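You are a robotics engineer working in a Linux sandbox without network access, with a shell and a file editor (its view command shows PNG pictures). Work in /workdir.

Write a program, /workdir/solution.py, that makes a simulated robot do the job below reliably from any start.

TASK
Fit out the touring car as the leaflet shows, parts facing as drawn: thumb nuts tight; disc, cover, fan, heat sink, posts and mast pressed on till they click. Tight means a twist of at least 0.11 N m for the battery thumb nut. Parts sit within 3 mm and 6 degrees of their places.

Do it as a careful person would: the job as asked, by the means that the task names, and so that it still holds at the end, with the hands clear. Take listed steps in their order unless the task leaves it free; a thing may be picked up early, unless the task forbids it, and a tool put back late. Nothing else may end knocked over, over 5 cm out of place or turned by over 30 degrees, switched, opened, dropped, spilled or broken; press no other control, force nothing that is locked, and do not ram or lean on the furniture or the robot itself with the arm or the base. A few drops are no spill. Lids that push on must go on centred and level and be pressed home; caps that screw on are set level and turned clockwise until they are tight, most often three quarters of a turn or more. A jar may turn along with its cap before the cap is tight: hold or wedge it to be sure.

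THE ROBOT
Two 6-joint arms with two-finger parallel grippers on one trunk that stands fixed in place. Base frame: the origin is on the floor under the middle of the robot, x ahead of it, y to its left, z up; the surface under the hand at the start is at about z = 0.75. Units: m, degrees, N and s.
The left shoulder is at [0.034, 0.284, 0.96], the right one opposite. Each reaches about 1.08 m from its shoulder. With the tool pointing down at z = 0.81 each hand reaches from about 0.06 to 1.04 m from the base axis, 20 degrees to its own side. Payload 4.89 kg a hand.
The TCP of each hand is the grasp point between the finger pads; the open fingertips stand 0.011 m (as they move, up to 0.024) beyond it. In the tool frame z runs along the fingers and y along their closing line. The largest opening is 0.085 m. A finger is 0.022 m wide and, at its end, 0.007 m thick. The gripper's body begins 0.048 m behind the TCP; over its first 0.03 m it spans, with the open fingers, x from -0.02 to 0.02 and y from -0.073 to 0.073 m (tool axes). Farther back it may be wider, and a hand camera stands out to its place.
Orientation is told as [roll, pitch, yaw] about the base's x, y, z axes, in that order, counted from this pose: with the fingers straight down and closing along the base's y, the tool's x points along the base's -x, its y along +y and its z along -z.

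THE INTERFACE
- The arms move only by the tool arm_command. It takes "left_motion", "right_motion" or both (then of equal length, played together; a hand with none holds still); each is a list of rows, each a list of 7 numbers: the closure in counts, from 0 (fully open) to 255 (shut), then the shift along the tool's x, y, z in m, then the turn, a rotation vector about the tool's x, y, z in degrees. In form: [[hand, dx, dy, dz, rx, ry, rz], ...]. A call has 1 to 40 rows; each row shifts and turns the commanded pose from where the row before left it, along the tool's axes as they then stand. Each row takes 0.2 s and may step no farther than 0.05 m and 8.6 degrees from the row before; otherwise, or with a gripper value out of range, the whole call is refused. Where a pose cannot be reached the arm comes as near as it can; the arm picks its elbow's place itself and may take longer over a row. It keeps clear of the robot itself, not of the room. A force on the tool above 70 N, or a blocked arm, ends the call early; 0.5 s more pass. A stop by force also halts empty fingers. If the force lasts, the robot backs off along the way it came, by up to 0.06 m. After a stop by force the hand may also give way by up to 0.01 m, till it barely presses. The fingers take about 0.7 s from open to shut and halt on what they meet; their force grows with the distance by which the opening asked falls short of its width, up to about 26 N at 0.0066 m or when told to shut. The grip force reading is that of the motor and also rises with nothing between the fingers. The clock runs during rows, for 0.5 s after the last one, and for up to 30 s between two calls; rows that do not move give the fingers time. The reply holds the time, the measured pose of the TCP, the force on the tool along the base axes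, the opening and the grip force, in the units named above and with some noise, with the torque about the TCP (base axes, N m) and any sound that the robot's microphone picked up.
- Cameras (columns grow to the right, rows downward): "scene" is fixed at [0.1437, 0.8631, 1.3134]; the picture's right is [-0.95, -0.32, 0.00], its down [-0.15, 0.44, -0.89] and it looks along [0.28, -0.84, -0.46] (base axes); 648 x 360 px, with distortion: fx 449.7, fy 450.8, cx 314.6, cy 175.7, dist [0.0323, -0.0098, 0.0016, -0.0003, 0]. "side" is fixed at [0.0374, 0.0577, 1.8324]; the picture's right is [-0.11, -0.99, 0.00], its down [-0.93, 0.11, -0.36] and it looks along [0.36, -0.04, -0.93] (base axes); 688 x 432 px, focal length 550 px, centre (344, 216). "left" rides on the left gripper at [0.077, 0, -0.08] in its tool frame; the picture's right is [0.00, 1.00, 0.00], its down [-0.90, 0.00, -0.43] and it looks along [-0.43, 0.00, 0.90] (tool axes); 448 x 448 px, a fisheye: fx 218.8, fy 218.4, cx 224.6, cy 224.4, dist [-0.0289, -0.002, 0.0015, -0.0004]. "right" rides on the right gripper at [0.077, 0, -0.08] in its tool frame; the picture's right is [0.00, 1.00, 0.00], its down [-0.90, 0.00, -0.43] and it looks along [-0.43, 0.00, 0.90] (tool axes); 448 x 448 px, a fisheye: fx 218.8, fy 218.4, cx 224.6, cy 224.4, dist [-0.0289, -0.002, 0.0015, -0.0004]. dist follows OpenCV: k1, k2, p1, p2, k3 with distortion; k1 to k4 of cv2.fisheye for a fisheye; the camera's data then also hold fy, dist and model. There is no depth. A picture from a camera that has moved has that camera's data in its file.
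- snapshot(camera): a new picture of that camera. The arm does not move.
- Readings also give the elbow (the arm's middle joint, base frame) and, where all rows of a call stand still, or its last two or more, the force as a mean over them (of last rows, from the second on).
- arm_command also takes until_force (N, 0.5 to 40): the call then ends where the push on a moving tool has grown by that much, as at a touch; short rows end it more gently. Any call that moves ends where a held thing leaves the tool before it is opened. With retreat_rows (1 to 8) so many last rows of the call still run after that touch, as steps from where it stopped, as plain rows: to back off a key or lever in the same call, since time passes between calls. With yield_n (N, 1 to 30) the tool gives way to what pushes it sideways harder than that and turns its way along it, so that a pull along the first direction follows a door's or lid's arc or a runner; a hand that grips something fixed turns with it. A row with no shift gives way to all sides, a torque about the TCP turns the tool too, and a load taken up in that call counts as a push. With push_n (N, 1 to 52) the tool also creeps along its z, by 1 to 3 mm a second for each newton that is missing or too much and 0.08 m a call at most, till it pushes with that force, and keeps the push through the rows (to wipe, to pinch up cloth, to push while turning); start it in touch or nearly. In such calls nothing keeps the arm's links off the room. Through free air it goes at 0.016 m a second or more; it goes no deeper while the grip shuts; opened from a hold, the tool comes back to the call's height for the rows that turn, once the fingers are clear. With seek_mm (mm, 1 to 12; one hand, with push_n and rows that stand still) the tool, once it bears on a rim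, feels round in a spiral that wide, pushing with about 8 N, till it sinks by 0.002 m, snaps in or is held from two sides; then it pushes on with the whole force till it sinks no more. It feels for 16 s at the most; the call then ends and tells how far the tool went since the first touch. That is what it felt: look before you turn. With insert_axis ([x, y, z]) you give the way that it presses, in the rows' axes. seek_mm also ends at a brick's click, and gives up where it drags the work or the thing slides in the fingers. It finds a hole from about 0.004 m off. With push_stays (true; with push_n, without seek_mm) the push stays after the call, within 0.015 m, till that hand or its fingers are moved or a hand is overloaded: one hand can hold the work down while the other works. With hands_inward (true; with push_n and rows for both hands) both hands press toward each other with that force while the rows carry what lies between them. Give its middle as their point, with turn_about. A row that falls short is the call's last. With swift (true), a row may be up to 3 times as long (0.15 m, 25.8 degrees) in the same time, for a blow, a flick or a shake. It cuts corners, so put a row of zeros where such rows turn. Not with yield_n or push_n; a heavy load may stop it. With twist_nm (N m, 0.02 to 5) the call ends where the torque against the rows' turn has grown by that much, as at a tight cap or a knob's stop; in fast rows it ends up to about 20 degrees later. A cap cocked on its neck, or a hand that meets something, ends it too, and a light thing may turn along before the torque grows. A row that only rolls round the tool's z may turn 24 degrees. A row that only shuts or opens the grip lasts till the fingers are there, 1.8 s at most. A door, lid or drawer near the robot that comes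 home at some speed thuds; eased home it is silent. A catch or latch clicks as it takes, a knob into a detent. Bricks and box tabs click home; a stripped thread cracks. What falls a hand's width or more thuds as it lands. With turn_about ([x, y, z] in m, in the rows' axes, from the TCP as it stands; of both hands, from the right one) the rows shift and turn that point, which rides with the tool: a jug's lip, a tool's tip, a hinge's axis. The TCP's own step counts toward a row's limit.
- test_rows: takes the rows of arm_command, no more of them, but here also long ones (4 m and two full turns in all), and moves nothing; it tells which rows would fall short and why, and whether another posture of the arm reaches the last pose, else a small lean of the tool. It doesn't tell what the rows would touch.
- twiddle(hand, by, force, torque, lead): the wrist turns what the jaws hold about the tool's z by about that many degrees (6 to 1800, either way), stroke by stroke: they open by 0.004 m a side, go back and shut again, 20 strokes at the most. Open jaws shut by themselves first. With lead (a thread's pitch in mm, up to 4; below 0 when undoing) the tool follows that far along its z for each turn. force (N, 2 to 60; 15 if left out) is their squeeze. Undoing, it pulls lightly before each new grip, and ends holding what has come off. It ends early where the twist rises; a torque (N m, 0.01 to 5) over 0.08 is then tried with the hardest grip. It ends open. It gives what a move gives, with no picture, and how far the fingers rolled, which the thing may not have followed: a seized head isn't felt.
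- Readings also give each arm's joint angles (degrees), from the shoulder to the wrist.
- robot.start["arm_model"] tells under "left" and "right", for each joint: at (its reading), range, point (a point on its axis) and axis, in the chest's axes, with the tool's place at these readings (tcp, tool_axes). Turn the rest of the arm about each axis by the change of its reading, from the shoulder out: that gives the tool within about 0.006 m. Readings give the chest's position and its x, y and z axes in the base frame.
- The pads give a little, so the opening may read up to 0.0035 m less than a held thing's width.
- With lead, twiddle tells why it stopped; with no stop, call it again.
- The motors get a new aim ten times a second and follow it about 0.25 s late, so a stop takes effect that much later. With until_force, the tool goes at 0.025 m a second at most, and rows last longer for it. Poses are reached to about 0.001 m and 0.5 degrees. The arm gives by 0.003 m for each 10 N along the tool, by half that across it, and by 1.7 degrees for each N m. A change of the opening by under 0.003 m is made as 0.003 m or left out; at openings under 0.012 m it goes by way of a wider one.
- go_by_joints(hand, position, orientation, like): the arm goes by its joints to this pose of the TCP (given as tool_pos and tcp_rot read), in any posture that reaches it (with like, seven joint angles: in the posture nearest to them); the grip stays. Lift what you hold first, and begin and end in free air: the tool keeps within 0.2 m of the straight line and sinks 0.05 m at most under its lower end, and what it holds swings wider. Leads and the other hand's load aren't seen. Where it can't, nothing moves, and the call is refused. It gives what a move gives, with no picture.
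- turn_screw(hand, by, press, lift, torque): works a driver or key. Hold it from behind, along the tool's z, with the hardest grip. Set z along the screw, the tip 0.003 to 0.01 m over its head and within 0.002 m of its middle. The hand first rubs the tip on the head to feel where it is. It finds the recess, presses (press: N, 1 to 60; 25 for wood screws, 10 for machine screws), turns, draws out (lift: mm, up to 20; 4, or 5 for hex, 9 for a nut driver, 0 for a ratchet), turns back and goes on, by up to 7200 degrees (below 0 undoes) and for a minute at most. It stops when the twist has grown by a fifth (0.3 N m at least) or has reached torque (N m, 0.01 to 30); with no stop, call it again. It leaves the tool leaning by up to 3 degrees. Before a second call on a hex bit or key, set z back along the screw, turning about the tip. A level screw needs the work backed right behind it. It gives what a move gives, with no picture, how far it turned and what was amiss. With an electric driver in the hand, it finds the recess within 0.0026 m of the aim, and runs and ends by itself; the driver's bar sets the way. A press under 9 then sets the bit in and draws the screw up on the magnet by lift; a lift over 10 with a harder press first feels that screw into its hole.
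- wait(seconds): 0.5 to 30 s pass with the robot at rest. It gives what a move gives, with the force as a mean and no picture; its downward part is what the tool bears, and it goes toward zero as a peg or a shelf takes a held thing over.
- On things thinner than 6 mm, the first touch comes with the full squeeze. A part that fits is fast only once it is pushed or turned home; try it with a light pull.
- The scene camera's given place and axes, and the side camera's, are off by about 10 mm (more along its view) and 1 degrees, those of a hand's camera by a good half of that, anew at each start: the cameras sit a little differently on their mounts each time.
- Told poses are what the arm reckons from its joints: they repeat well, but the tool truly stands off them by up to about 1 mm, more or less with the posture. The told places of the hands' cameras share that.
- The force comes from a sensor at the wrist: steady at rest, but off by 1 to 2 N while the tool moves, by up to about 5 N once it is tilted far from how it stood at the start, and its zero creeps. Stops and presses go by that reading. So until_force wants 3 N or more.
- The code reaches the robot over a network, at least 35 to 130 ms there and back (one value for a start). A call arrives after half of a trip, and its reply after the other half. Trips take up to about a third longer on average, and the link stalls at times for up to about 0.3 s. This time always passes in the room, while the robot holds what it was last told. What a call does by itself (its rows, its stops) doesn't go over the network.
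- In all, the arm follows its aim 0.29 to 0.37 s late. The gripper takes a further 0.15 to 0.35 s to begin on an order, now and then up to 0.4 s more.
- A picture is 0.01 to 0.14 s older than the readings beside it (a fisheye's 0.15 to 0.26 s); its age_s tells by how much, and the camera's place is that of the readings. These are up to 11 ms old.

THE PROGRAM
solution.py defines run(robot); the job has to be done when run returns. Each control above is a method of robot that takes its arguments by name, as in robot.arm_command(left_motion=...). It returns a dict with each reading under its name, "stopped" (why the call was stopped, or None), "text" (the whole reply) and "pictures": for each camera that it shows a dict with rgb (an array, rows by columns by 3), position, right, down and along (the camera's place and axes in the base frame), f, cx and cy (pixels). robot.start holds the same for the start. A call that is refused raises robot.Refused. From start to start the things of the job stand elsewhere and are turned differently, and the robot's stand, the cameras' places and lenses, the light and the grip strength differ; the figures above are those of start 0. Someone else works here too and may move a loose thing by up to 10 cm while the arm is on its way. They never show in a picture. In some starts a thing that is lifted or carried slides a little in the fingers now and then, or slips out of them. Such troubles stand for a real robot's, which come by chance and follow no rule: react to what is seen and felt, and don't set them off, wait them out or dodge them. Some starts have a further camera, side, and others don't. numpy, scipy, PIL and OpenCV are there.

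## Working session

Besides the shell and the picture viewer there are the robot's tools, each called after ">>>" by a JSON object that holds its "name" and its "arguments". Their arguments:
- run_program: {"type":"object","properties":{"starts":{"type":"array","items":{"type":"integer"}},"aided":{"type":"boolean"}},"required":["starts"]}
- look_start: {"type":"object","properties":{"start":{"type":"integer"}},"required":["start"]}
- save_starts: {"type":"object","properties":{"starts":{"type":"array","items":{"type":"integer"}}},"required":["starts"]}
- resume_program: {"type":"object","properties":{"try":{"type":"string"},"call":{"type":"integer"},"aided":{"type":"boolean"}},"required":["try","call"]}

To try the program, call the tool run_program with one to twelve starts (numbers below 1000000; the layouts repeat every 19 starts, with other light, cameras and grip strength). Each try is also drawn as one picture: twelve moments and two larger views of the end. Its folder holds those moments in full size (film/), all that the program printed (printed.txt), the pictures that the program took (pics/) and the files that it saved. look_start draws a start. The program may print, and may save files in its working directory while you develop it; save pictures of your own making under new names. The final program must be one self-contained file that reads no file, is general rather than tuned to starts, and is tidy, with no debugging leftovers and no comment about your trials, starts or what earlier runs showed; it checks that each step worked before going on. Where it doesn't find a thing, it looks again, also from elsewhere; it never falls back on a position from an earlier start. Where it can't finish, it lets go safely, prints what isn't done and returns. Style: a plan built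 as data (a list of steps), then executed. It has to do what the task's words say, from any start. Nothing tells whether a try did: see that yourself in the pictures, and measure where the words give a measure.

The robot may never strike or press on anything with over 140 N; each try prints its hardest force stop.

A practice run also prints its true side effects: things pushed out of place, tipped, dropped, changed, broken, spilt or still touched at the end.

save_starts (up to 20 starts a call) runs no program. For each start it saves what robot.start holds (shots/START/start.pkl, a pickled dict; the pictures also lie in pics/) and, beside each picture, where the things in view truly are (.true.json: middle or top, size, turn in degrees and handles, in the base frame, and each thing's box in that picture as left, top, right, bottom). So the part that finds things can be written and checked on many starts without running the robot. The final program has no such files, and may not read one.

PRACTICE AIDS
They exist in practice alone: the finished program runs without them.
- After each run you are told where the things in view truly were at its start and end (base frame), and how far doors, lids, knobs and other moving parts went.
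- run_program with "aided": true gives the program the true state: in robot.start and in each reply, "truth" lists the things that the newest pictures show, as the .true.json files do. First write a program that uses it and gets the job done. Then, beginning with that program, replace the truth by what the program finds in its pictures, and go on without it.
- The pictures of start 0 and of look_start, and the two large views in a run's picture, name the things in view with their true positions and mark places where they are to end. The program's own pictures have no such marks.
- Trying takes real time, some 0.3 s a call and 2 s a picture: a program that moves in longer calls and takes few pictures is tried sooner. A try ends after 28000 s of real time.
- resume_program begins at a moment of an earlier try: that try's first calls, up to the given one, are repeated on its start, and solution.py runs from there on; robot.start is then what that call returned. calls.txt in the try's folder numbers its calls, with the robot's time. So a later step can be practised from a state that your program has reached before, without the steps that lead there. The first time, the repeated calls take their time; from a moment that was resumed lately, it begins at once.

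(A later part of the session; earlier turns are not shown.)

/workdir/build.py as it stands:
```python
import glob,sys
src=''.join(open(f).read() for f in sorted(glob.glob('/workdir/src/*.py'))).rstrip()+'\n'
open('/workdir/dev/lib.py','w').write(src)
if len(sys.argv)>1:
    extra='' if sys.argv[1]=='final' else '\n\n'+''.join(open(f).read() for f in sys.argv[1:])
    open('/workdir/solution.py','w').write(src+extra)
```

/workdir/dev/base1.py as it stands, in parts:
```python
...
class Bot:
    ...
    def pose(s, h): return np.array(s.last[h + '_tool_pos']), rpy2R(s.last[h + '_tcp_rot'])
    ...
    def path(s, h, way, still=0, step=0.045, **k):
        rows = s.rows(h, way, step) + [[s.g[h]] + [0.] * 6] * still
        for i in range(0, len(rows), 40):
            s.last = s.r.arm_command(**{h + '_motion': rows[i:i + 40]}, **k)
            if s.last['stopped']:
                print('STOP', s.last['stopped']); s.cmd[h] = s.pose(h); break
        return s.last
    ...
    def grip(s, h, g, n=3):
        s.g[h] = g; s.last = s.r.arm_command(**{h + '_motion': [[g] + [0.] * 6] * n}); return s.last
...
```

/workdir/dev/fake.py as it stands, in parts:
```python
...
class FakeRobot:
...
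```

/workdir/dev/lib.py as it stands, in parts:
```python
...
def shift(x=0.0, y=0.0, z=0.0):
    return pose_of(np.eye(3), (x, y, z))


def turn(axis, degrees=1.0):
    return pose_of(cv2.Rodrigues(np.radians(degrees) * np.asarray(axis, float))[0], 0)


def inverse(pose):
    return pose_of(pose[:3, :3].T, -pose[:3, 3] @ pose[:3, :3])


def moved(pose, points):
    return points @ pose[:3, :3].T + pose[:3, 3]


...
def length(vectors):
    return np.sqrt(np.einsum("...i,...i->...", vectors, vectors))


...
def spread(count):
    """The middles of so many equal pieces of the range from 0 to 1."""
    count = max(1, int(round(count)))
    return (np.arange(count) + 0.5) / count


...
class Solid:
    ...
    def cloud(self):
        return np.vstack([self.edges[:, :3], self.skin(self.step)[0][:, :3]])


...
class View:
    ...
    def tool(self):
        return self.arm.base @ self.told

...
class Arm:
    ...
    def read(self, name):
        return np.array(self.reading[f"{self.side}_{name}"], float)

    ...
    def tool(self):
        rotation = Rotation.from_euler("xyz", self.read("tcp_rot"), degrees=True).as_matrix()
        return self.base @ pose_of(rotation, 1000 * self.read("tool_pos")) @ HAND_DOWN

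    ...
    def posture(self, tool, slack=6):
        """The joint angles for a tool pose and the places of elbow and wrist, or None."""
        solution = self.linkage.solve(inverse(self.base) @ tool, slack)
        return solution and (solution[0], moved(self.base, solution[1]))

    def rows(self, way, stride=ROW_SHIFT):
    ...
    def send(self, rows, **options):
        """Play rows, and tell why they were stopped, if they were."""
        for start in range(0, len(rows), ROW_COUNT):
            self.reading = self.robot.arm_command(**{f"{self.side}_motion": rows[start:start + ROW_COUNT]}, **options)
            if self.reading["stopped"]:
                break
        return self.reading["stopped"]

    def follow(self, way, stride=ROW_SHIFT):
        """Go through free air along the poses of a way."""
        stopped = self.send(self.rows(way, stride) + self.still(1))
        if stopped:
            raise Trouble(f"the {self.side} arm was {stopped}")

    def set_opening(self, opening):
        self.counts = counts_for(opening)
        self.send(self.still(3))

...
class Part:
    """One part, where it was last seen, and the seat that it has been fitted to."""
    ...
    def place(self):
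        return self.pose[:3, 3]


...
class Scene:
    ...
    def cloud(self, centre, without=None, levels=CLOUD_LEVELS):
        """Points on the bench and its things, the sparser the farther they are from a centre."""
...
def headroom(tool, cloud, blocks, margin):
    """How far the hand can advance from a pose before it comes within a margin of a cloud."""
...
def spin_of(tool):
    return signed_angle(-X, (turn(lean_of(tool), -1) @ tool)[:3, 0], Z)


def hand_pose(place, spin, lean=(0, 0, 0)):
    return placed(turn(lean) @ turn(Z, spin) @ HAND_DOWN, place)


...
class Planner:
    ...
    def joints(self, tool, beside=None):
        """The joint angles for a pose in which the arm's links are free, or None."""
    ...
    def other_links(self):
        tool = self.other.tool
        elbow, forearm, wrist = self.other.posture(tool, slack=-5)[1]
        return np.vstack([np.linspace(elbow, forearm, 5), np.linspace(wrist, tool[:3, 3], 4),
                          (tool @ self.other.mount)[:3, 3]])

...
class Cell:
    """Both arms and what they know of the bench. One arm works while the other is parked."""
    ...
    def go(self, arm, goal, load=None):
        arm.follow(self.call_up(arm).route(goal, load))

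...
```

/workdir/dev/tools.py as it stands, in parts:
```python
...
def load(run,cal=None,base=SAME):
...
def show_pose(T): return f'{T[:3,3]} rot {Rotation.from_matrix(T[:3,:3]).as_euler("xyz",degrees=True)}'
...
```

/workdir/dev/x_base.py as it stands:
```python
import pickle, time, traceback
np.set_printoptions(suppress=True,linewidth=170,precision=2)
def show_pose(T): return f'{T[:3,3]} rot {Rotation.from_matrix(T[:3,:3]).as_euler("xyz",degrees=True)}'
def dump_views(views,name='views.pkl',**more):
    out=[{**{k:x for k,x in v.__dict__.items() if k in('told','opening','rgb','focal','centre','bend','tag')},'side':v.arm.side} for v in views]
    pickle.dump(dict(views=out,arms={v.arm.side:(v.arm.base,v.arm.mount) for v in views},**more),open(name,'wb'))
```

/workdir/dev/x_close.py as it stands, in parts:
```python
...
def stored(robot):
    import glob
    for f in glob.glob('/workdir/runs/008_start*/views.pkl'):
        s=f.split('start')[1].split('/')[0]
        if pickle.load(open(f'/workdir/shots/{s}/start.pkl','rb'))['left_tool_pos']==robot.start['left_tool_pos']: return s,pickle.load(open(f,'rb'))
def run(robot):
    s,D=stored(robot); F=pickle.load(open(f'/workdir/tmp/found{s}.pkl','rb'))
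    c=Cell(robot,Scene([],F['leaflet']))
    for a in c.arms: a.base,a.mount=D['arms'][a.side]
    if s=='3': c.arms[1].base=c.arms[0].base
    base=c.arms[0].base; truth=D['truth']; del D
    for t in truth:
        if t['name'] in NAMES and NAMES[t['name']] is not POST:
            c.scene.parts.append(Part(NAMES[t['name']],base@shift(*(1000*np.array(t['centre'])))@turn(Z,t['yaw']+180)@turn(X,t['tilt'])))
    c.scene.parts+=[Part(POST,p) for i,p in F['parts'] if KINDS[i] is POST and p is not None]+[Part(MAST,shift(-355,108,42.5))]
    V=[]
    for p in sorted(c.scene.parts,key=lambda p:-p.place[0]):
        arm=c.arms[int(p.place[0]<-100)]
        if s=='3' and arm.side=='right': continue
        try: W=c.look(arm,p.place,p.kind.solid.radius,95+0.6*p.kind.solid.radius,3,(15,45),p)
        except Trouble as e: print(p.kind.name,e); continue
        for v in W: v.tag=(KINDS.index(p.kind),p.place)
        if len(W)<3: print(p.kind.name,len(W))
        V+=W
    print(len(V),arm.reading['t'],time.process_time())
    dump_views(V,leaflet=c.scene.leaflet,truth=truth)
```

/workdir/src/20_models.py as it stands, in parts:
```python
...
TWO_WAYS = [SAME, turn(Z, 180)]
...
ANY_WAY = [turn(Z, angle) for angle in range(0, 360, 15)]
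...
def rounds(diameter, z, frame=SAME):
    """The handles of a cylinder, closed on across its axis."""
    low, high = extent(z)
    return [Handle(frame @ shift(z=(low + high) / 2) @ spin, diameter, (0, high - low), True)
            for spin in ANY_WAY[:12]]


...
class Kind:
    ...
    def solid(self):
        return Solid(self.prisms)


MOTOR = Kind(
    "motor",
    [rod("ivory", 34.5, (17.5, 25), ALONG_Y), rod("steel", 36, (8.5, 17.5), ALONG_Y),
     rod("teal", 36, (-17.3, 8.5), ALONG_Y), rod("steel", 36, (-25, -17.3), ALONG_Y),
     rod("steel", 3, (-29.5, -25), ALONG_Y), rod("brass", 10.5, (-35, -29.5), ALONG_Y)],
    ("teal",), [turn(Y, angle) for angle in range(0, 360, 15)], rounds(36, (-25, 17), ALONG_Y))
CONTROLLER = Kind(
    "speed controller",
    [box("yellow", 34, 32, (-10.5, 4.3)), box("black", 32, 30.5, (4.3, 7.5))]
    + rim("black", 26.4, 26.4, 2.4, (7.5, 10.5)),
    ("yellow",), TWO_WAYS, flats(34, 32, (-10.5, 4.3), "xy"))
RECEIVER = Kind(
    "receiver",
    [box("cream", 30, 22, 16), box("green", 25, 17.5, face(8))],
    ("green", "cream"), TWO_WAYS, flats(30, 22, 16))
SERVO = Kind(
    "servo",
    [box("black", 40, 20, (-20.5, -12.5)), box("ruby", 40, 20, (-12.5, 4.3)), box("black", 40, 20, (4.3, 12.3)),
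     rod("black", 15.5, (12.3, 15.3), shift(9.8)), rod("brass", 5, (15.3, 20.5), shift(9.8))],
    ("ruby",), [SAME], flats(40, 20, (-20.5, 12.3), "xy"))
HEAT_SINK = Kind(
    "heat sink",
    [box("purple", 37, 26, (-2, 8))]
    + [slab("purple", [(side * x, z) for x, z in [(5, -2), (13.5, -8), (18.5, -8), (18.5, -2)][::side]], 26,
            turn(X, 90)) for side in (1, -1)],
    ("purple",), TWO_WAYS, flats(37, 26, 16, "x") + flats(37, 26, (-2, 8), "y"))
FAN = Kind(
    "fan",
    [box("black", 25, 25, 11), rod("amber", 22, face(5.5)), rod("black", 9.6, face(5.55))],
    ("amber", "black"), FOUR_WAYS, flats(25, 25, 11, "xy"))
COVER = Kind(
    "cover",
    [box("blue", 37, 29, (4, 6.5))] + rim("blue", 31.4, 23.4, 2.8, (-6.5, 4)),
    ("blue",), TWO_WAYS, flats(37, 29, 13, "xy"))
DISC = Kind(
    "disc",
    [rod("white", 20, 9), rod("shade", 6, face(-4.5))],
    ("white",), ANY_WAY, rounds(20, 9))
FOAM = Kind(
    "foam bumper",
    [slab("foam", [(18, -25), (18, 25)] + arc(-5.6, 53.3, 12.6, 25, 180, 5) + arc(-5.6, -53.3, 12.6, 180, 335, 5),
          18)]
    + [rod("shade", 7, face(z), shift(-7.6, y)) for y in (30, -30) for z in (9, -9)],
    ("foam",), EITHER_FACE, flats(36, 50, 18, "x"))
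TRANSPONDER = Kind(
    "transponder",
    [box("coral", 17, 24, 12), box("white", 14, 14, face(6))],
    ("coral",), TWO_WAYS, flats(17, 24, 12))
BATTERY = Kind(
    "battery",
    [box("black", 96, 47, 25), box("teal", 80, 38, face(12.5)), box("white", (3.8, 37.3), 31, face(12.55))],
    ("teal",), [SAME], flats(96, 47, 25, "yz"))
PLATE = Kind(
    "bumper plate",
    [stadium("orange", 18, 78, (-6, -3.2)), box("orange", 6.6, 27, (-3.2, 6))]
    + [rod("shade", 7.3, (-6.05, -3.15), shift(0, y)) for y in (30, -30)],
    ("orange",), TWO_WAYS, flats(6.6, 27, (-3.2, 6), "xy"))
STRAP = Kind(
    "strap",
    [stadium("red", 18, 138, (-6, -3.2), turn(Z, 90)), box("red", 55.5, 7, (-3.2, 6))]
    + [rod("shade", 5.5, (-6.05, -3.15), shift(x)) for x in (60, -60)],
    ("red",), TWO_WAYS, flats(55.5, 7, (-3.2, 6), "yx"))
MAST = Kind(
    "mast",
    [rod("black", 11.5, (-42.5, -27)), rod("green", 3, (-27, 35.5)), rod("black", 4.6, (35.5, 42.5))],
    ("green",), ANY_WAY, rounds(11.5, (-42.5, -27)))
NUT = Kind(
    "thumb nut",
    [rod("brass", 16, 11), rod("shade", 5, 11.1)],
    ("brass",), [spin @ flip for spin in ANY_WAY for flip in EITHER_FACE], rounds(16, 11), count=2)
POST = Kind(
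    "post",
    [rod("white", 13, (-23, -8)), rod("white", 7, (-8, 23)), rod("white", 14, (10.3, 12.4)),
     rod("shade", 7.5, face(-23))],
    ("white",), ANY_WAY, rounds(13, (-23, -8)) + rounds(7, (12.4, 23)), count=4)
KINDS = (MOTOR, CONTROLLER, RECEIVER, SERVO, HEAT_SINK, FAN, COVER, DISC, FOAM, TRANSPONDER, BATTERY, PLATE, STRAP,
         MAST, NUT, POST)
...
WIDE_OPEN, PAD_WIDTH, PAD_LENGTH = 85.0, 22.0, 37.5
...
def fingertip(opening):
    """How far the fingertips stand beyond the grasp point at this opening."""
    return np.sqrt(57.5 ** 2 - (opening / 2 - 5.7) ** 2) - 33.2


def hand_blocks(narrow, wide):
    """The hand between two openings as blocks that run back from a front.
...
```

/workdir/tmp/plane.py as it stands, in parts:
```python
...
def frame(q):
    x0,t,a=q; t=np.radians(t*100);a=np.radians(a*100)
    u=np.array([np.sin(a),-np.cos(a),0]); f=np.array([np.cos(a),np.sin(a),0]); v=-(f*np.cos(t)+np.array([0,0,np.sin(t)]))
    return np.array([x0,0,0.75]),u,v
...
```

```bash
cd /workdir && cat > src/52_grips.py <<'EOF'
# ---------------------------------------------------------------------------------------------
# Choosing grips
# ---------------------------------------------------------------------------------------------

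# The room between each finger and the part, the margin round the hand, and what the squeeze costs.
STANCES = (5.0, 3.0, 0.0), (3.5, 1.5, 0.6), (2.2, 0.6, 1.8)
STEEPEST, LEAST_FIRM = 66.0, 0.35


class Hold:
    """A way to put the pads on a handle: the tool's frame when the fingertips are at its middle."""

    def __init__(self, kind, handle, frame):
        self.kind, self.handle, self.width = kind, handle, handle.width
        self.frame = handle.frame @ frame @ shift(z=-fingertip(handle.width))

    @cached_property
    def patch(self):
        """Points of the handle in the tool's frame."""
        wide, high = self.handle.size
        points = np.array([((u - 0.5) * wide, 0, (v - 0.5) * high)
                           for u, v in product(spread(wide / 2), spread(high / 1.5))])
        return moved(inverse(self.frame) @ self.handle.frame, points)

    @cached_property
    def deepest(self):
        """How far the hand can advance before it meets the part itself or has the whole handle."""
        blocks = hand_blocks(self.width, self.width + 2 * STANCES[0][0])
        blocks[:4, 2] += 1.2
        whole = min(self.patch[:, 2].max() - fingertip(self.width) + 3, 14)
        return min(headroom(self.frame, self.kind.solid.cloud, blocks, 1.0), whole)

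    def looseness(self, advance):
        """What speaks against the grip at some depth: a small patch, or one far from the part's middle."""
        inward = 11 - np.abs(self.patch[:, 0])
        behind = fingertip(self.width) + advance - self.patch[:, 2]
        depths = np.min([inward, behind, PAD_LENGTH - behind, (inward + behind - 2.6) / np.sqrt(2)], 0)
        covered, (wide, high) = np.clip((depths - 0.5) / 2.5, 0, 1), self.handle.size
        firm = covered.mean() * high / 11 if self.handle.round else np.sqrt(covered.mean() * wide * high) / 14
        if firm < LEAST_FIRM:
            return np.inf
        middle = moved(self.frame, covered @ self.patch / covered.sum())
        return 4 * (1 - min(firm, 1)) + length(middle[:2]) / 12 + abs(covered @ self.patch[:, 0]) / covered.sum() / 20


@lru_cache(maxsize=None)
def holds_of(kind):
    holds = [Hold(kind, handle, turn(Y, angle) @ flip @ shift(aside)) for handle, angle, flip, aside in
             product(kind.handles, range(0, 360, 15), TWO_WAYS, (0, 4, -4, 8, -8, 14, -14))]
    return holds, np.array([hold.frame[:3, :3] for hold in holds])


@dataclass
class Grip:
    """How an arm takes a part and where it puts it: the tool's pose in the part's frame, and the openings."""
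    arm: Arm
    hold: np.ndarray
    handle: Handle
    opening: float
    release: float
    goal: np.ndarray
    cost: float


def slant(directions):
    """The angle between some directions and straight down."""
    return np.degrees(np.arccos(np.clip(-directions[..., 2], -1, 1)))


def choose_grip(planner, part, goals, steepest=STEEPEST, budget=2500):
    """The best grip by which an arm can take a part and bring it to one of some poses at one place, or None."""
    holds, frames = holds_of(part.kind)
    clouds = [planner.scene.cloud(pose[:3, 3], part) for pose in (part.pose, goals[0])]
    beside, since = planner.other_links(), planner.arm.posture(planner.arm.tool, slack=-5)[0]
    axes = np.array([part.pose, *goals])[:, None, :3, :3] @ frames
    slants, rolls = slant(axes[..., 2]), np.abs(slant(axes[..., 1]) - 90)
    costs = np.where((slants < STEEPEST) & (rolls < 40), slants / 60 + rolls / 30, np.inf)
    costs = costs[0] + np.where(slants[1:] < steepest, 2 * costs[1:], np.inf)
    known = {}

    def stances(end, tool, width):
        """How far the hand can advance from a pose in each stance, and its joint angles there."""
        key = end, width, *tool.round(1).ravel().tolist()
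        if key not in known:
            rooms = [headroom(tool, clouds[end], hand_blocks(width, width + 2 * room), margin)
                     for room, margin, _ in STANCES]
            known[key] = rooms, planner.joints(tool) if rooms[-1] > -8 else None
        return known[key]

    best = None
    for goal, index in zip(*np.unravel_index(np.argsort(costs, None, "stable"), costs.shape)):
        hold, cost = holds[index], costs[goal, index]
        if cost >= (best.cost if best else np.inf) or len(known) > budget:
            break
        if cost + hold.looseness(hold.deepest) >= (best.cost if best else np.inf):
            continue
        takes, first = stances(0, part.pose @ hold.frame, hold.width)
        if first is None or hold.looseness(min(hold.deepest, takes[-1])) == np.inf:
            continue
        puts, last = stances(1, goals[goal] @ hold.frame, hold.width)
        if last is None:
            continue
        cost += (np.abs(first - since).max() + np.abs(last - first).max()) / 1500
        for (take, (opening, _, cramp)), (put, (release, _, pinch)) in product(zip(takes, STANCES), zip(puts, STANCES)):
            advance = min(hold.deepest, take, put)
            total = cost + cramp + pinch + hold.looseness(advance)
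            if total < (best.cost if best else np.inf):
                best = Grip(planner.arm, hold.frame @ shift(z=advance), hold.handle, hold.width + 2 * opening,
                            hold.width + 2 * release, goals[goal], total)
    return best
EOF
python3 - <<'EOF'
import re
s=open('/workdir/src/20_models.py').read()
s=s.replace('''("green",), ANY_WAY, rounds(11.5, (-42.5, -27)))''','''("green",), ANY_WAY, rounds(11.5, (-42.5, -27)))''')
open('/workdir/src/20_models.py','w').write(s)
EOF
cat > tmp/grip.py <<'EOF'
from fake import *
SEATS=[(MOTOR,shift(-73,32,47)),(CONTROLLER,shift(-25,36,39.5)),(RECEIVER,shift(21,36,37)),(SERVO,shift(72,36,49.5)),(HEAT_SINK,shift(-73,32,67)),(FAN,shift(-25,36,52.5)),(COVER,shift(21,36,42.5)),(DISC,shift(81.8,36,69.3)),(FOAM,shift(191.6,0,38)),(TRANSPONDER,shift(85,-36,35)),(BATTERY,shift(0,-33,41.5)),(PLATE,shift(184,0,53)),(STRAP,shift(0,-33,60)),(NUT,shift(60,-33,62.3)),(NUT,shift(-60,-33,62.3)),(MAST,shift(-87,-49,71.5)),(POST,shift(184,30,72.8)),(POST,shift(184,-30,72.8)),(POST,shift(-150,28,98.5)),(POST,shift(-150,-28,98.5))]
def setup(r):
    R=FakeRobot(r); D=pickle.load(open(f'runs/008_start{r}/views.pkl','rb'))
    V=pickle.load(open(f'runs/010_start{r}/views.pkl','rb')); L=pickle.load(open(f'tmp/loc{r}.pkl','rb'))
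    parts=[Part(KINDS[V['views'][i]['tag'][0]],L[i][0]) for i in L]
    c=Cell(R,Scene(parts,V['leaflet']))
    for a in c.arms: a.base,a.mount=D['arms'][a.side if r!=3 else 'left']
    return c
if __name__=='__main__':
  for r in map(int,sys.argv[1:]):
    c=setup(r); out=[]; t0=time.time()
    for k,S in SEATS:
        P=[p for p in c.scene.parts if p.kind is k and p.seat is None]
        if not P: continue
        p=P[0]; arm=c.arms[int(p.place[0]<-100)]; t=time.time()
        g=choose_grip(c.planners[arm],p,[S@l for l in k.turns],3 if k is NUT else STEEPEST)
        tl=slant(-p.pose[:3,2])
        if g: out.append(f"{k.name[:4]}({tl:.0f}) c{g.cost:.1f} {slant((p.pose@g.hold)[:3,2]):.0f}/{slant((g.goal@g.hold)[:3,2]):.0f} w{g.handle.width:.0f}+{g.opening-g.handle.width:.0f}/{g.release-g.handle.width:.0f}"+(f' {time.time()-t:.1f}s' if time.time()-t>1 else ''))
        else: out.append(f"{k.name[:4]}({tl:.0f}) NONE {p.place.round()} {time.time()-t:.1f}s")
        p.pose=p.seat=S
    print(r,f'{time.time()-t0:.0f}s',' | '.join(out))
EOF
cat all2 py; ./all2 tmp/grip.py "1 5 7 9" "12 14 16 17 18"
```

```text
#!/bin/bash
# all2 script "args a" "args b" common...
s=$1; a=$2; b=$3; shift 3
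./py $s $a "$@" > tmp/a.txt 2>&1 & sleep 1; ./py $s $b "$@" > tmp/b.txt 2>&1; wait; cat tmp/a.txt tmp/b.txt
#!/bin/bash
cd /workdir; python3 build.py; OPENBLAS_NUM_THREADS=1 PYTHONPATH=$PYTHONPATH:/workdir/dev:/workdir/tmp exec python3 "$@"
1 13s moto(161) c3.3 15/15 w36+10/7 1.9s | spee(1) NONE [ 257. -127.   -5.] 0.4s | rece(48) NONE [ 186. -120.    2.] 0.2s | serv(1) c0.1 1/0 w20+10/10 | heat(29) c2.4 14/15 w26+10/10 | fan(90) c7.5 30/60 w25+10/4 | cove(0) c0.3 0/0 w29+10/10 | disc(2) c2.5 2/0 w20+10/10 1.6s | foam(1) NONE [150. 168.  10.] 0.3s | tran(2) c2.3 2/0 w24+10/10 | batt(2) c0.2 2/0 w47+10/10 | bump(0) c1.0 0/0 w7+10/10 | stra(0) c1.6 0/0 w7+7/10 | thum(1) c1.4 1/0 w16+10/10 1.3s | thum(1) c1.4 1/0 w16+10/10 | mast(0) NONE [-354.  109.   43.] 2.7s | post(90) NONE [307. 119.   8.] 0.6s | post(89) NONE [299. 149.   8.] 0.6s | post(89) NONE [124. 237.  -8.] 0.6s | post(89) c6.3 62/30 w7+7/10
5 12s moto(157) NONE [-289. -135.   10.] 1.2s | spee(0) c1.3 0/0 w32+10/10 | rece(1) c2.0 1/0 w22+7/10 | serv(90) NONE [305. 245.  -5.] 0.1s | fan(0) c1.5 0/0 w25+10/10 | cove(1) c0.3 1/0 w29+10/10 | disc(2) c2.2 2/0 w20+10/10 2.0s | foam(0) NONE [150. 195.  10.] 0.2s | tran(3) NONE [-286.  224.   -9.] 0.3s | batt(3) c0.2 3/0 w47+10/10 | bump(16) c1.5 16/0 w7+10/10 | stra(0) c1.0 0/0 w7+10/10 | thum(1) c1.4 1/0 w16+10/10 1.2s | thum(2) c2.0 2/0 w16+10/10 | mast(0) NONE [-355.  108.   44.] 2.5s | post(1) c1.2 1/0 w7+10/10 1.3s | post(0) c1.2 0/0 w7+10/10 1.1s | post(90) NONE [ 224. -136.   -9.] 0.4s | post(89) NONE [ 46. 116.   7.] 0.7s
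7 11s moto(170) c3.5 18/15 w36+10/7 | spee(1) NONE [-75.  97.  11.] 0.3s | rece(1) c1.2 1/0 w22+10/10 | serv(0) c0.2 0/0 w20+10/10 | heat(0) c0.7 0/0 w37+10/7 | fan(1) c1.5 1/0 w25+10/10 | cove(27) c1.1 27/0 w29+10/10 | disc(2) c2.6 2/0 w20+10/10 1.3s | foam(0) NONE [110. 231.  -7.] 0.2s | tran(88) NONE [-416. -106.   -4.] 0.1s | batt(3) c0.2 3/0 w47+10/10 | bump(0) c1.0 0/0 w7+10/10 | stra(2) c1.1 2/0 w7+10/10 | thum(1) c1.4 1/0 w16+10/10 1.3s | thum(1) c1.4 1/0 w16+10/10 1.3s | mast(0) NONE [-355.  107.   43.] 2.6s | post(89) NONE [292.  91.   7.] 0.7s | post(88) NONE [228.  98.   7.] 0.5s | post(89) NONE [197. 217.  -9.] 0.4s | post(92) NONE [149. 111.   7.] 0.4s
9 11s moto(141) c3.3 16/15 w36+10/7 | spee(89) NONE [ 198. -137.   -0.] 0.1s | rece(0) c3.0 0/0 w22+10/10 | serv(0) c0.1 0/0 w20+10/10 | heat(0) c1.6 0/0 w26+10/10 | fan(0) c3.1 0/0 w25+7/10 | cove(0) c0.4 0/0 w29+10/10 | disc(1) c3.8 16/15 w20+10/10 2.2s | foam(90) NONE [203. 220.   2.] 0.0s | tran(3) c2.3 3/0 w24+10/10 | batt(2) c0.2 2/0 w47+10/10 | bump(0) c1.0 0/0 w7+10/10 | stra(1) c1.0 1/0 w7+10/10 | thum(1) c1.5 1/0 w16+10/10 | thum(2) c1.9 2/0 w16+10/10 | mast(0) NONE [-355.  108.   42.] 2.4s | post(89) NONE [317. 121.   7.] 0.6s | post(0) c1.2 0/0 w7+10/10 1.1s | post(89) NONE [ 65. 244.  -9.] 0.6s | post(59) c3.6 44/15 w7+10/10
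12 12s moto(4) c6.6 19/15 w36+4/7 2.5s | spee(1) c1.3 1/0 w32+10/10 | rece(1) NONE [ 126. -146.   -8.] 0.3s | serv(88) NONE [303. 252.  -6.] 0.1s | heat(0) c0.7 0/0 w37+10/7 | fan(89) c7.6 29/60 w25+10/4 | cove(0) c0.3 0/0 w29+10/10 | disc(1) c2.2 1/0 w20+10/10 2.3s | foam(1) NONE [125. 164.   9.] 0.3s | tran(4) c2.3 4/0 w24+10/10 | batt(12) c0.7 12/0 w47+10/10 | bump(123) NONE [  1. 229. -10.] 0.0s | stra(0) c1.0 0/0 w7+10/10 | thum(3) NONE [-160.   55.    6.] 0.4s | thum(89) NONE [-204.  -97.    8.] 0.0s | mast(0) NONE [-355.  107.   43.] 2.8s | post(90) NONE [344.  10.   7.] 0.9s | post(89) NONE [310. 105.   7.] 0.6s | post(89) NONE [224. 135.   7.] 0.6s | post(89) NONE [208.  95.   7.] 0.6s
14 9s moto(32) c3.1 15/15 w36+10/7 | spee(0) c4.1 15/15 w32+10/10 | rece(1) NONE [ 35. -79.   8.] 0.4s | serv(0) c0.1 0/0 w20+10/10 | heat(1) c0.7 1/0 w37+10/7 | fan(0) c1.5 0/0 w25+10/10 | cove(1) c1.0 1/0 w29+10/10 | disc(179) NONE [  78. -131.  -12.] 0.0s | foam(37) NONE [109. 214.   4.] 0.1s | tran(3) c2.8 3/0 w24+10/10 | batt(2) c0.2 2/0 w47+10/10 | bump(0) c1.0 0/0 w7+10/10 | stra(1) c1.0 1/0 w7+10/10 | thum(3) c1.9 3/0 w16+10/10 | thum(0) c1.4 0/0 w16+10/10 1.0s | mast(0) NONE [-355.  107.   44.] 2.3s | post(89) NONE [305. 129.   7.] 0.7s | post(89) NONE [294.  54.   7.] 0.6s | post(0) c1.2 0/0 w7+10/10 1.1s | post(89) NONE [256. -98.   7.] 0.5s
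16 11s moto(51) c3.3 16/15 w36+10/7 | spee(88) NONE [  4. 235.  -0.] 0.1s | rece(0) c1.6 0/0 w22+10/10 | serv(1) c0.1 1/0 w20+10/10 | heat(1) c0.7 1/0 w37+10/7 | fan(0) c4.6 15/15 w25+10/7 | cove(1) NONE [163. -79.   6.] 0.3s | disc(1) c2.2 1/0 w20+10/10 1.7s | foam(0) NONE [135. 130.   9.] 0.2s | tran(2) NONE [-204.  -19.    6.] 0.4s | batt(9) c0.4 9/0 w47+10/10 | bump(1) c4.0 1/0 w27+7/7 | stra(0) c1.0 0/0 w7+10/10 | thum(2) NONE [-165.   61.    6.] 0.3s | thum(2) c1.4 2/0 w16+10/10 1.2s | mast(0) NONE [-355.  107.   43.] 2.6s | post(90) NONE [322.  89.   7.] 0.6s | post(87) NONE [284. 121.   7.] 0.7s | post(89) NONE [235.  62.   7.] 0.4s | post(89) NONE [ 24. 117.   7.] 0.5s
17 11s moto(65) c3.3 16/15 w36+10/7 | spee(0) c1.6 0/0 w32+10/10 | rece(0) NONE [ 173. -132.   -8.] 0.3s | serv(92) NONE [ 332. -135.   -6.] 0.1s | heat(0) c0.7 0/0 w37+10/7 | fan(1) c2.0 1/0 w25+10/10 | cove(1) NONE [180. -73.   6.] 0.3s | disc(2) c2.8 2/0 w20+7/10 2.4s | foam(0) NONE [177. 159.   9.] 0.2s | tran(3) c2.3 3/0 w24+10/10 | batt(10) c0.3 10/0 w47+10/10 | bump(1) c1.0 1/0 w7+10/10 | stra(1) c1.0 1/0 w7+10/10 | thum(179) c1.4 1/0 w16+10/10 | thum(92) NONE [-243.  208.   -8.] 0.0s | mast(0) NONE [-355.  108.   43.] 2.5s | post(90) NONE [333. 148.   7.] 0.6s | post(89) NONE [318. -26.   7.] 0.7s | post(93) c5.4 63/30 w13+7/10 | post(88) NONE [310.  78.   7.] 0.6s
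18 10s moto(144) c3.3 15/15 w36+10/7 | spee(0) c1.3 0/0 w32+10/10 | rece(1) c1.6 1/0 w22+10/10 | serv(97) NONE [ -71. -140.   -7.] 0.1s | heat(0) c0.7 0/0 w37+10/7 | fan(1) c1.5 1/0 w25+10/10 | cove(1) c0.4 1/0 w29+10/10 | disc(86) NONE [ 339. -112.   -6.] 0.3s | foam(0) NONE [151. 229.  -6.] 0.1s | tran(2) c2.8 2/0 w24+10/10 | batt(2) c0.2 2/0 w47+10/10 | bump(1) c1.6 1/0 w7+7/10 | stra(1) c1.0 1/0 w7+10/10 | thum(2) c1.4 2/0 w16+10/10 1.2s | thum(1) c1.6 1/0 w16+10/10 | mast(0) NONE [-354.  109.   44.] 2.4s | post(88) NONE [357. 136.   8.] 0.7s | post(89) NONE [344. 238.  -8.] 0.5s | post(0) c1.2 0/0 w7+10/10 | post(60) c4.6 6/60 w7+10/10
```

```bash
cd /workdir && cat > tmp/why.py <<'EOF'
from grip import *
def blockers(tool,cloud,blocks,margin):
    x,y,z=moved(inverse(tool),cloud).T; y=abs(y); best=(np.inf,)
    for b,(x0,x1,y0,y1,front,extra) in enumerate(blocks):
        room=margin+extra; ins=(x>x0-room)&(x<x1+room)&(y>y0-room)&(y<y1+room)
        if ins.any():
            i=np.flatnonzero(ins)[z[ins].argmin()]; v=z[i]-front-min(margin,1+margin**2/12)-extra
            if v<best[0]: best=(round(float(v),1),b,cloud[i].round())
    return best
def side(c,arm,p,pose,n=4,maxs=66):
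    holds,frames=holds_of(p.kind); cloud=c.scene.cloud(pose[:3,3],p); out=[]
    ax=pose[:3,:3]@frames; s,ro=slant(ax[...,2]),abs(slant(ax[...,1])-90)
    for i in np.flatnonzero((s<maxs)&(ro<40)):
        h=holds[i]; T=pose@h.frame; b=blockers(T,cloud,hand_blocks(h.width,h.width+4.4),0.6)
        out.append((h.looseness(min(h.deepest,b[0])),-min(h.deepest,b[0]),round(s[i]),round(ro[i]),h.width,round(h.deepest,1),b,c.planners[arm].joints(T) is not None,round(spin_of(T))))
    out.sort(key=lambda o:(o[0]+o[2]/60,o[1]))
    for o in out[:n]: print('   ',round(o[0],1),o[2:])
if __name__=='__main__':
  for a in sys.argv[1:]:
    r,K,*w=a.split(':'); K=globals()[K]; c=setup(int(r)); w=int(w[0]) if w else 0
    for k,S in SEATS:
        P=[p for p in c.scene.parts if p.kind is k and p.seat is None]
        if not P: continue
        p=P[0]
        if k is K:
            w-=1
            if w<0: break
        p.pose=p.seat=S
    arm=c.arms[int(p.place[0]<-100)]
    print(a,show_pose(p.pose)); side(c,arm,p,p.pose); print('  seat'); side(c,arm,p,S,3)
EOF
./py tmp/why.py 7:FOAM 7:MAST 7:MOTOR 7:CONTROLLER 5:TRANSPONDER 7:POST 7:POST:2 1:CONTROLLER 12:NUT 14:RECEIVER 16:TRANSPONDER 7:DISC
```

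```text
7:FOAM [109.91 230.88  -6.54] rot [-0.11  0.26 79.82]
    0.9 (0, 0, np.float64(36.0), np.float64(11.3), (0.5, 1, array([ 93., 202.,   0.], dtype=float32)), True, 170)
    0.9 (0, 0, np.float64(36.0), np.float64(11.3), (0.5, 1, array([ 93., 202.,   0.], dtype=float32)), True, -10)
    1.2 (0, 0, np.float64(36.0), np.float64(11.3), (0.5, 1, array([ 89., 202.,   0.], dtype=float32)), True, 170)
    1.2 (0, 0, np.float64(36.0), np.float64(11.3), (0.5, 1, array([ 89., 202.,   0.], dtype=float32)), True, -10)
  seat
    inf (0, 0, np.float64(36.0), np.float64(11.3), (-11.6, 3, array([139., -15.,  90.], dtype=float32)), False, 90)
    inf (0, 0, np.float64(36.0), np.float64(11.3), (-11.6, 3, array([139., -19.,  90.], dtype=float32)), False, 90)
    inf (0, 0, np.float64(36.0), np.float64(11.3), (-11.6, 3, array([139., -11.,  90.], dtype=float32)), False, 90)
7:MAST [-354.72  107.07   42.77] rot [  0.14  -0.01 100.69]
    0.2 (30, 0, 11.5, np.float64(9.0), (4.4, 0, array([-364.,  101.,    0.], dtype=float32)), True, 146)
    0.2 (30, 0, 11.5, np.float64(9.0), (4.4, 0, array([-364.,  101.,    0.], dtype=float32)), True, -34)
    0.2 (30, 0, 11.5, np.float64(9.0), (4.4, 0, array([-346.,  107.,    0.], dtype=float32)), True, 116)
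    0.2 (30, 0, 11.5, np.float64(9.0), (4.4, 0, array([-346.,  107.,    0.], dtype=float32)), True, -64)
  seat
    inf (30, 0, 11.5, np.float64(2.3), (1.1, 2, array([-59., -41.,  68.], dtype=float32)), True, 135)
    inf (30, 0, 11.5, np.float64(2.3), (1.1, 2, array([-59., -41.,  68.], dtype=float32)), True, -45)
    inf (15, 0, 11.5, np.float64(9.7), (0.2, 3, array([-110.,  -86.,   76.], dtype=float32)), True, 135)
7:MOTOR [-215.72  -45.82   18.42] rot [-179.82   -9.59   -7.35]
    0.0 (5, 5, 36, np.float64(3.0), (5.1, 4, array([-146.,  -69.,   76.], dtype=float32)), True, 83)
    0.0 (5, 5, 36, np.float64(3.0), (5.1, 4, array([-146.,  -69.,   76.], dtype=float32)), True, -97)
    0.0 (10, 10, 36, np.float64(3.0), (8.2, 0, array([-235.,  -32.,    6.], dtype=float32)), False, 83)
    0.0 (10, 10, 36, np.float64(3.0), (8.2, 0, array([-235.,  -32.,    6.], dtype=float32)), True, -97)
  seat
    1.2 (30, 0, 36, np.float64(13.1), (3.5, 0, array([-95.,  24.,  40.], dtype=float32)), True, 90)
    1.2 (30, 0, 36, np.float64(13.1), (3.5, 0, array([-95.,  24.,  40.], dtype=float32)), True, -90)
    1.5 (15, 0, 36, np.float64(8.2), (0.4, 0, array([-92.,   6.,  40.], dtype=float32)), True, 90)
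7:CONTROLLER [-75.46  96.71  10.69] rot [  0.63   0.27 162.5 ]
    0.7 (16, 0, np.float64(34.0), np.float64(13.3), (2.9, 0, array([-96., 118.,   0.], dtype=float32)), True, -108)
    0.7 (16, 0, np.float64(34.0), np.float64(13.3), (2.9, 0, array([-96., 118.,   0.], dtype=float32)), True, 72)
    0.6 (31, 0, np.float64(34.0), 14, (3.7, 0, array([-99., 109.,   0.], dtype=float32)), True, -108)
    0.6 (31, 0, np.float64(34.0), 14, (3.7, 0, array([-99., 109.,   0.], dtype=float32)), True, 72)
  seat
    0.9 (0, 0, np.float64(32.0), np.float64(9.7), (0.8, 0, array([-36.,  16.,  35.], dtype=float32)), True, 0)
    0.9 (0, 0, np.float64(32.0), np.float64(9.7), (0.8, 0, array([-36.,  16.,  35.], dtype=float32)), True, -180)
    1.2 (0, 0, np.float64(32.0), np.float64(9.7), (0.8, 0, array([-32.,  16.,  35.], dtype=float32)), True, 0)
5:TRANSPONDER [-285.62  223.86   -9.32] rot [-0.17 -3.07 25.49]
    0.3 (3, 3, np.float64(17.0), np.float64(8.2), (5.1, 0, array([-305.,  224.,  -16.], dtype=float32)), True, 115)
    0.3 (3, 3, np.float64(17.0), np.float64(8.2), (5.1, 0, array([-305.,  224.,  -16.], dtype=float32)), True, -65)
    0.7 (3, 3, np.float64(17.0), np.float64(8.2), (5.1, 0, array([-304.,  221.,  -16.], dtype=float32)), True, 115)
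    0.7 (3, 3, np.float64(17.0), np.float64(8.2), (5.1, 0, array([-308.,  230.,  -16.], dtype=float32)), True, 115)
  seat
    1.2 (0, 0, np.float64(24.0), np.float64(8.2), (1.4, 0, array([ 74., -52.,  33.], dtype=float32)), True, 0)
    1.2 (0, 0, np.float64(24.0), np.float64(8.2), (1.4, 0, array([ 74., -52.,  33.], dtype=float32)), True, -180)
    1.8 (0, 0, np.float64(24.0), np.float64(8.2), (1.4, 0, array([ 74., -52.,  33.], dtype=float32)), True, 0)
7:POST [291.83  90.82   7.48] rot [ 68.47 -87.18  41.26]
    0.0 (3, 3, 13, np.float64(3.0), (5.7, 0, array([298., 121.,   0.], dtype=float32)), True, 110)
    0.0 (3, 3, 13, np.float64(3.0), (5.7, 0, array([298., 121.,   0.], dtype=float32)), True, -70)
    0.1 (3, 3, 13, np.float64(3.0), (5.8, 0, array([299., 116.,   0.], dtype=float32)), True, 110)
    0.1 (3, 3, 13, np.float64(3.0), (5.6, 0, array([296., 125.,   0.], dtype=float32)), True, 110)
  seat
    1.1 (0, 0, 7, np.float64(4.3), (29.9, 0, array([181.,  28.,  60.], dtype=float32)), True, 105)
    1.1 (0, 0, 7, np.float64(4.3), (29.9, 0, array([181.,  28.,  60.], dtype=float32)), True, -75)
    1.1 (0, 0, 7, np.float64(4.3), (29.9, 0, array([184.,  27.,  60.], dtype=float32)), True, 0)
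7:POST:2 [197.16 217.39  -8.87] rot [ 88.98 -34.95  89.87]
    inf (61, 10, 7, np.float64(6.9), (5.7, 1, array([216., 202.,   0.], dtype=float32)), True, -175)
    inf (60, 10, 13, np.float64(8.8), (5.6, 1, array([179., 202.,   0.], dtype=float32)), True, -7)
    inf (61, 10, 13, np.float64(8.8), (5.4, 1, array([183., 202.,   0.], dtype=float32)), True, -175)
    inf (51, 25, 7, np.float64(6.2), (5.2, 0, array([221., 228., -16.], dtype=float32)), True, -170)
  seat
    1.1 (0, 0, 7, np.float64(4.3), (25.6, 0, array([-139.,   19.,   90.], dtype=float32)), True, 105)
    1.1 (0, 0, 7, np.float64(4.3), (25.6, 0, array([-139.,   19.,   90.], dtype=float32)), True, -75)
    1.1 (0, 0, 7, np.float64(4.3), (25.6, 0, array([-139.,   15.,   90.], dtype=float32)), True, 0)
1:CONTROLLER [ 257.29 -127.15   -4.79] rot [ -0.02  -0.58 167.66]
    0.0 (1, 1, np.float64(34.0), np.float64(9.7), (7.2, 0, array([ 281., -142.,  -16.], dtype=float32)), True, -102)
    0.0 (1, 1, np.float64(34.0), np.float64(9.7), (7.2, 0, array([ 281., -142.,  -16.], dtype=float32)), True, 78)
    0.3 (1, 1, np.float64(34.0), np.float64(9.7), (7.2, 0, array([ 283., -135.,  -16.], dtype=float32)), True, -102)
    0.3 (1, 1, np.float64(34.0), np.float64(9.7), (7.2, 0, array([ 281., -142.,  -16.], dtype=float32)), True, -102)
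  seat
    0.9 (0, 0, np.float64(32.0), np.float64(9.7), (0.8, 0, array([-36.,  16.,  35.], dtype=float32)), True, 0)
    0.9 (0, 0, np.float64(32.0), np.float64(9.7), (0.8, 0, array([-36.,  16.,  35.], dtype=float32)), True, -180)
    1.2 (0, 0, np.float64(32.0), np.float64(9.7), (0.8, 0, array([-32.,  16.,  35.], dtype=float32)), True, 0)
12:NUT [-159.98   54.72    5.65] rot [-0.25 -2.96 18.52]
    1.8 (48, 0, 16, np.float64(6.3), (3.9, 0, array([-164.,   71.,    0.], dtype=float32)), True, -161)
    1.8 (48, 1, 16, np.float64(6.3), (3.8, 0, array([-158.,   44.,    0.], dtype=float32)), True, -177)
    2.0 (48, 1, 16, np.float64(6.3), (3.3, 2, array([-159.,   80.,   48.], dtype=float32)), True, 168)
    1.8 (63, 1, 16, np.float64(5.4), (4.4, 0, array([-164.,   67.,    0.], dtype=float32)), True, -146)
  seat
    0.9 (0, 0, 16, np.float64(7.7), (4.9, 0, array([ 44., -42.,  57.], dtype=float32)), False, 105)
    0.9 (0, 0, 16, np.float64(7.7), (4.9, 0, array([ 44., -42.,  57.], dtype=float32)), True, -75)
    0.9 (0, 0, 16, np.float64(7.7), (4.9, 0, array([ 49., -42.,  57.], dtype=float32)), True, 0)
14:RECEIVER [ 35.29 -78.87   7.84] rot [ 0.47 -0.58 -0.51]
    0.0 (1, 1, np.float64(30.0), np.float64(10.3), (6.5, 2, array([  0., -60.,  36.], dtype=float32)), True, 89)
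    0.0 (1, 1, np.float64(30.0), np.float64(10.3), (6.5, 2, array([  0., -60.,  36.], dtype=float32)), True, -91)
    0.3 (1, 1, np.float64(30.0), np.float64(10.3), (6.9, 0, array([ 11., -94.,   0.], dtype=float32)), True, 89)
    0.3 (1, 1, np.float64(30.0), np.float64(10.3), (6.9, 0, array([ 11., -94.,   0.], dtype=float32)), True, -91)
  seat
    0.8 (0, 0, np.float64(22.0), np.float64(10.3), (0.4, 0, array([10., 21., 36.], dtype=float32)), True, 0)
    0.8 (0, 0, np.float64(22.0), np.float64(10.3), (0.4, 0, array([10., 21., 36.], dtype=float32)), True, -180)
    1.2 (0, 0, np.float64(22.0), np.float64(10.3), (0.4, 0, array([ 6., 21., 36.], dtype=float32)), True, 0)
16:TRANSPONDER [-203.86  -19.29    6.23] rot [  0.91   1.65 102.93]
    0.3 (2, 2, np.float64(17.0), np.float64(8.2), (5.0, 0, array([-198.,    0.,    0.], dtype=float32)), True, 13)
    0.7 (2, 2, np.float64(17.0), np.float64(8.2), (5.0, 0, array([-201.,   -1.,    0.], dtype=float32)), True, 13)
    0.7 (2, 2, np.float64(17.0), np.float64(8.2), (4.9, 0, array([-193.,    2.,    0.], dtype=float32)), True, 13)
    1.0 (14, 2, np.float64(17.0), np.float64(10.9), (2.5, 0, array([-217.,   -7.,    0.], dtype=float32)), True, -167)
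  seat
    1.2 (0, 0, np.float64(24.0), np.float64(8.2), (1.4, 0, array([ 74., -52.,  33.], dtype=float32)), True, 0)
    1.2 (0, 0, np.float64(24.0), np.float64(8.2), (1.4, 0, array([ 74., -52.,  33.], dtype=float32)), True, -180)
    1.8 (0, 0, np.float64(24.0), np.float64(8.2), (1.4, 0, array([ 74., -52.,  33.], dtype=float32)), True, 0)
7:DISC [ 145.79 -121.19  -11.02] rot [  0.4   -2.33 -33.54]
    1.8 (2, 2, 20, np.float64(6.8), (3.4, 5, array([123., -80.,  82.], dtype=float32)), True, 101)
    1.8 (2, 2, 20, np.float64(6.8), (3.3, 5, array([123., -76.,  82.], dtype=float32)), False, 86)
    1.9 (2, 2, 20, np.float64(6.8), (3.5, 5, array([123., -84.,  82.], dtype=float32)), True, 101)
    2.0 (2, 2, 20, np.float64(6.8), (3.4, 5, array([123., -80.,  82.], dtype=float32)), False, 86)
  seat
    0.7 (0, 0, 20, np.float64(6.8), (6.9, 0, array([71., 26., 62.], dtype=float32)), True, 0)
    0.7 (0, 0, 20, np.float64(6.8), (6.9, 0, array([71., 26., 62.], dtype=float32)), True, -180)
    0.7 (0, 0, 20, np.float64(6.8), (6.9, 0, array([81., 26., 62.], dtype=float32)), True, 15)
```

```bash
cd /workdir
python3 - <<'EOF'
s=open('/workdir/dev/x_close.py').read()
head=s[:s.index('def run(robot):')]
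open('/workdir/dev/x_base.py','a').write(head+'''def quick_cell(robot):
    s,D=stored(robot); F=pickle.load(open(f'/workdir/tmp/found{s}.pkl','rb'))
    c=Cell(robot,Scene([Part(KINDS[i],p) for i,p in F['parts']],F['leaflet']))
    for a in c.arms: a.base,a.mount=D['arms'][a.side]
    if s=='3': c.arms[1].base=c.arms[0].base
    import os
    if os.path.exists(f'/workdir/tmp/pal{s}.pkl'):
        class U(pickle.Unpickler):
            def find_class(s,m,n): return Palette if n=='Palette' else super().find_class(m,n)
        for a in c.arms: a.palette=U(open(f'/workdir/tmp/pal{s}.pkl','rb')).load()[a.side]
    return c
''')
open('/workdir/dev/x_close.py','w').write(s[len(head):])
EOF
cat > dev/x_probe.py <<'EOF'
def run(robot):
    c=quick_cell(robot); a=c.arms[0]
    def touch(goal):
        st=a.send(a.rows([goal],3),until_force=3)
        return st
    for spin,op in((90,40),(0,20),(180,20)):
        c.go(a,hand_pose((225,0,130),spin)); a.set_opening(op); w=a.opening; tip=fingertip(w); out=[]
        for z in (87,83,78,72,66,60,54,50,46,42,38,34):
            if spin==180 and z<70: break
            x0=139+(w/2+38 if spin==90 else 28)
            a.follow([hand_pose((x0,0,a.tool[2,3]),spin),hand_pose((x0,0,z+tip),spin)])
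            st=touch(hand_pose((139,0,z+tip),spin))
            out.append(f"{90-z}:{a.tool[0,3]-139-(w/2 if spin==90 else 0):.1f}")
            if z==87: print(a.reading['text'])
        a.follow([hand_pose((225,0,a.tool[2,3]),spin)])
        print(spin,round(w,1),' '.join(out))
    c.go(a,hand_pose((184,0,130),0)); a.set_opening(0); tip=fingertip(0); out=[]
    for x,y,z in((184,0,29),(136.5,0,90),(184,30,60),(128,81,81.8),(124,42,89),(60,-33,67.5),(0,-33,29),(0,3,36.8),(-87,-49,38),(-150,28,84),(-150,0,75.5),(-136.5,0,90),(-120,0,64)):
        a.follow([hand_pose((*a.tool[:2,3],130),0),hand_pose((x,y,130),0),hand_pose((x,y,z+8+tip),0)])
        st=touch(hand_pose((x,y,z-6+tip),0)); out.append(f"({x},{y},{z}):{a.tool[2,3]-tip:.1f}/{a.read('contact_force')[2]:.0f}N")
    a.follow([hand_pose((*a.tool[:2,3],130),0)])
    print(' '.join(out),a.reading['t'])
EOF
python3 build.py dev/x_base.py dev/x_probe.py
```

```text
(no output)
```

>>> {"name": "run_program", "arguments": {"starts": [0]}}

```text
start 0: the program crashed; ended at 5 s after 1 calls; force stops 0; side effects: none; picture: runs/011_start0/film.png
truly, at the start (base frame, m): car servo middle [0.689, 0.243, 0.77], turned -32.0 degrees; car receiver middle [0.327, 0.227, 0.767], turned -120.0 degrees; car speed controller middle [0.476, 0.236, 0.776], turned 165.0 degrees; car motor middle [0.356, -0.333, 0.784], turned 85.0 degrees; race battery middle [0.308, -0.175, 0.77], turned 81.0 degrees; battery strap middle [0.383, -0.1, 0.772], turned -90.0 degrees; foam bumper middle [0.644, 0.064, 0.775], turned 176.0 degrees; bumper plate middle [0.37, 0.078, 0.772], turned 65.0 degrees; lap transponder middle [0.386, -0.204, 0.772], turned 82.0 degrees; servo disc middle [0.495, 0.366, 0.77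], turned -45.0 degrees; receiver cover middle [0.64, 0.322, 0.772], turned 32.0 degrees; cooling fan middle [0.634, 0.21, 0.771], turned 129.0 degrees; motor heat sink middle [0.68, -0.313, 0.758], turned 4.0 degrees; battery thumb nut middle [0.428, -0.17, 0.771], turned -119.0 degrees; battery thumb nut middle [0.558, -0.216, 0.771], turned -80.0 degrees; body shell post middle [0.449, 0.379, 0.773], turned -12.0 degrees
truly, at the end (base frame, m): car servo middle [0.689, 0.243, 0.77], turned -32.0 degrees; car receiver middle [0.327, 0.227, 0.767], turned -120.0 degrees; car speed controller middle [0.476, 0.236, 0.776], turned 165.0 degrees; car motor middle [0.356, -0.333, 0.784], turned 85.0 degrees; race battery middle [0.308, -0.175, 0.77], turned 81.0 degrees; battery strap middle [0.383, -0.1, 0.772], turned -90.0 degrees; foam bumper middle [0.644, 0.064, 0.775], turned 176.0 degrees; bumper plate middle [0.37, 0.078, 0.772], turned 65.0 degrees; lap transponder middle [0.386, -0.204, 0.772], turned 82.0 degrees; servo disc middle [0.495, 0.366, 0.77], turned -45.0 degrees; receiver cover middle [0.64, 0.322, 0.772], turned 32.0 degrees; cooling fan middle [0.634, 0.21, 0.771], turned 129.0 degrees; motor heat sink middle [0.68, -0.313, 0.758], turned 4.0 degrees; battery thumb nut middle [0.428, -0.17, 0.771], turned -119.0 degrees; battery thumb nut middle [0.558, -0.216, 0.771], turned -80.0 degrees; body shell post middle [0.449, 0.379, 0.773], turned -12.0 degrees
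Traceback (most recent call last):
  File "solution.py", line 1647, in run
    c.go(a,hand_pose((225,0,130),spin)); a.set_opening(op); w=a.opening; tip=fingertip(w); out=[]
    ~~~~^^^^^^^^^^^^^^^^^^^^^^^^^^^^^^^
  File "solution.py", line 1569, in go
    arm.follow(self.call_up(arm).route(goal, load))
               ~~~~~~~~~~~~~~~~~~~~~~~^^^^^^^^^^^^
  File "solution.py", line 1297, in route
    raise Trouble("the pose is out of reach")
<run_path>.Trouble: the pose is out of reach
```

```bash
cd /workdir && sed -i 's/((90,40),(0,20),(180,20))/((-90,40),(0,20),(180,20))/; s/spin==90/spin==-90/g' dev/x_probe.py && cat > tmp/t.py <<'EOF'
from grip import *
c=setup(1); a=c.arms[0]
print(a.linkage.ranges)
for s in range(-180,180,30): print(s,c.planners[a].joints(hand_pose((225,0,130),s)))
EOF
./py tmp/t.py; python3 build.py dev/x_base.py dev/x_probe.py
```

```text
[[-170.  170.]
 [ -95.  112.]
 [   2.  164.]
 [ -66.  273.]
 [-170.  170.]
 [-175.  175.]]
-180 [  3.83  17.   108.8  125.81  89.92 -86.04]
-150 [  3.83  17.   108.79 125.81  89.92 -56.04]
-120 [  3.84  17.   108.79 125.81  89.92 -26.04]
-90 [  3.83  17.01 108.78 125.81  89.92   3.96]
-60 [  3.83  17.01 108.78 125.81  89.92  33.96]
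-30 [  3.83  17.01 108.77 125.81  89.92  63.96]
0 [  3.82  17.01 108.78 125.81  89.92  93.95]
30 [  3.82  17.01 108.78 125.81  89.92 123.95]
60 [  3.82  17.   108.79 125.81  89.92 153.95]
90 None
120 [   3.82   17.    108.8   125.81   89.92 -146.05]
150 [   3.83   16.99  108.8   125.81   89.92 -116.04]
```

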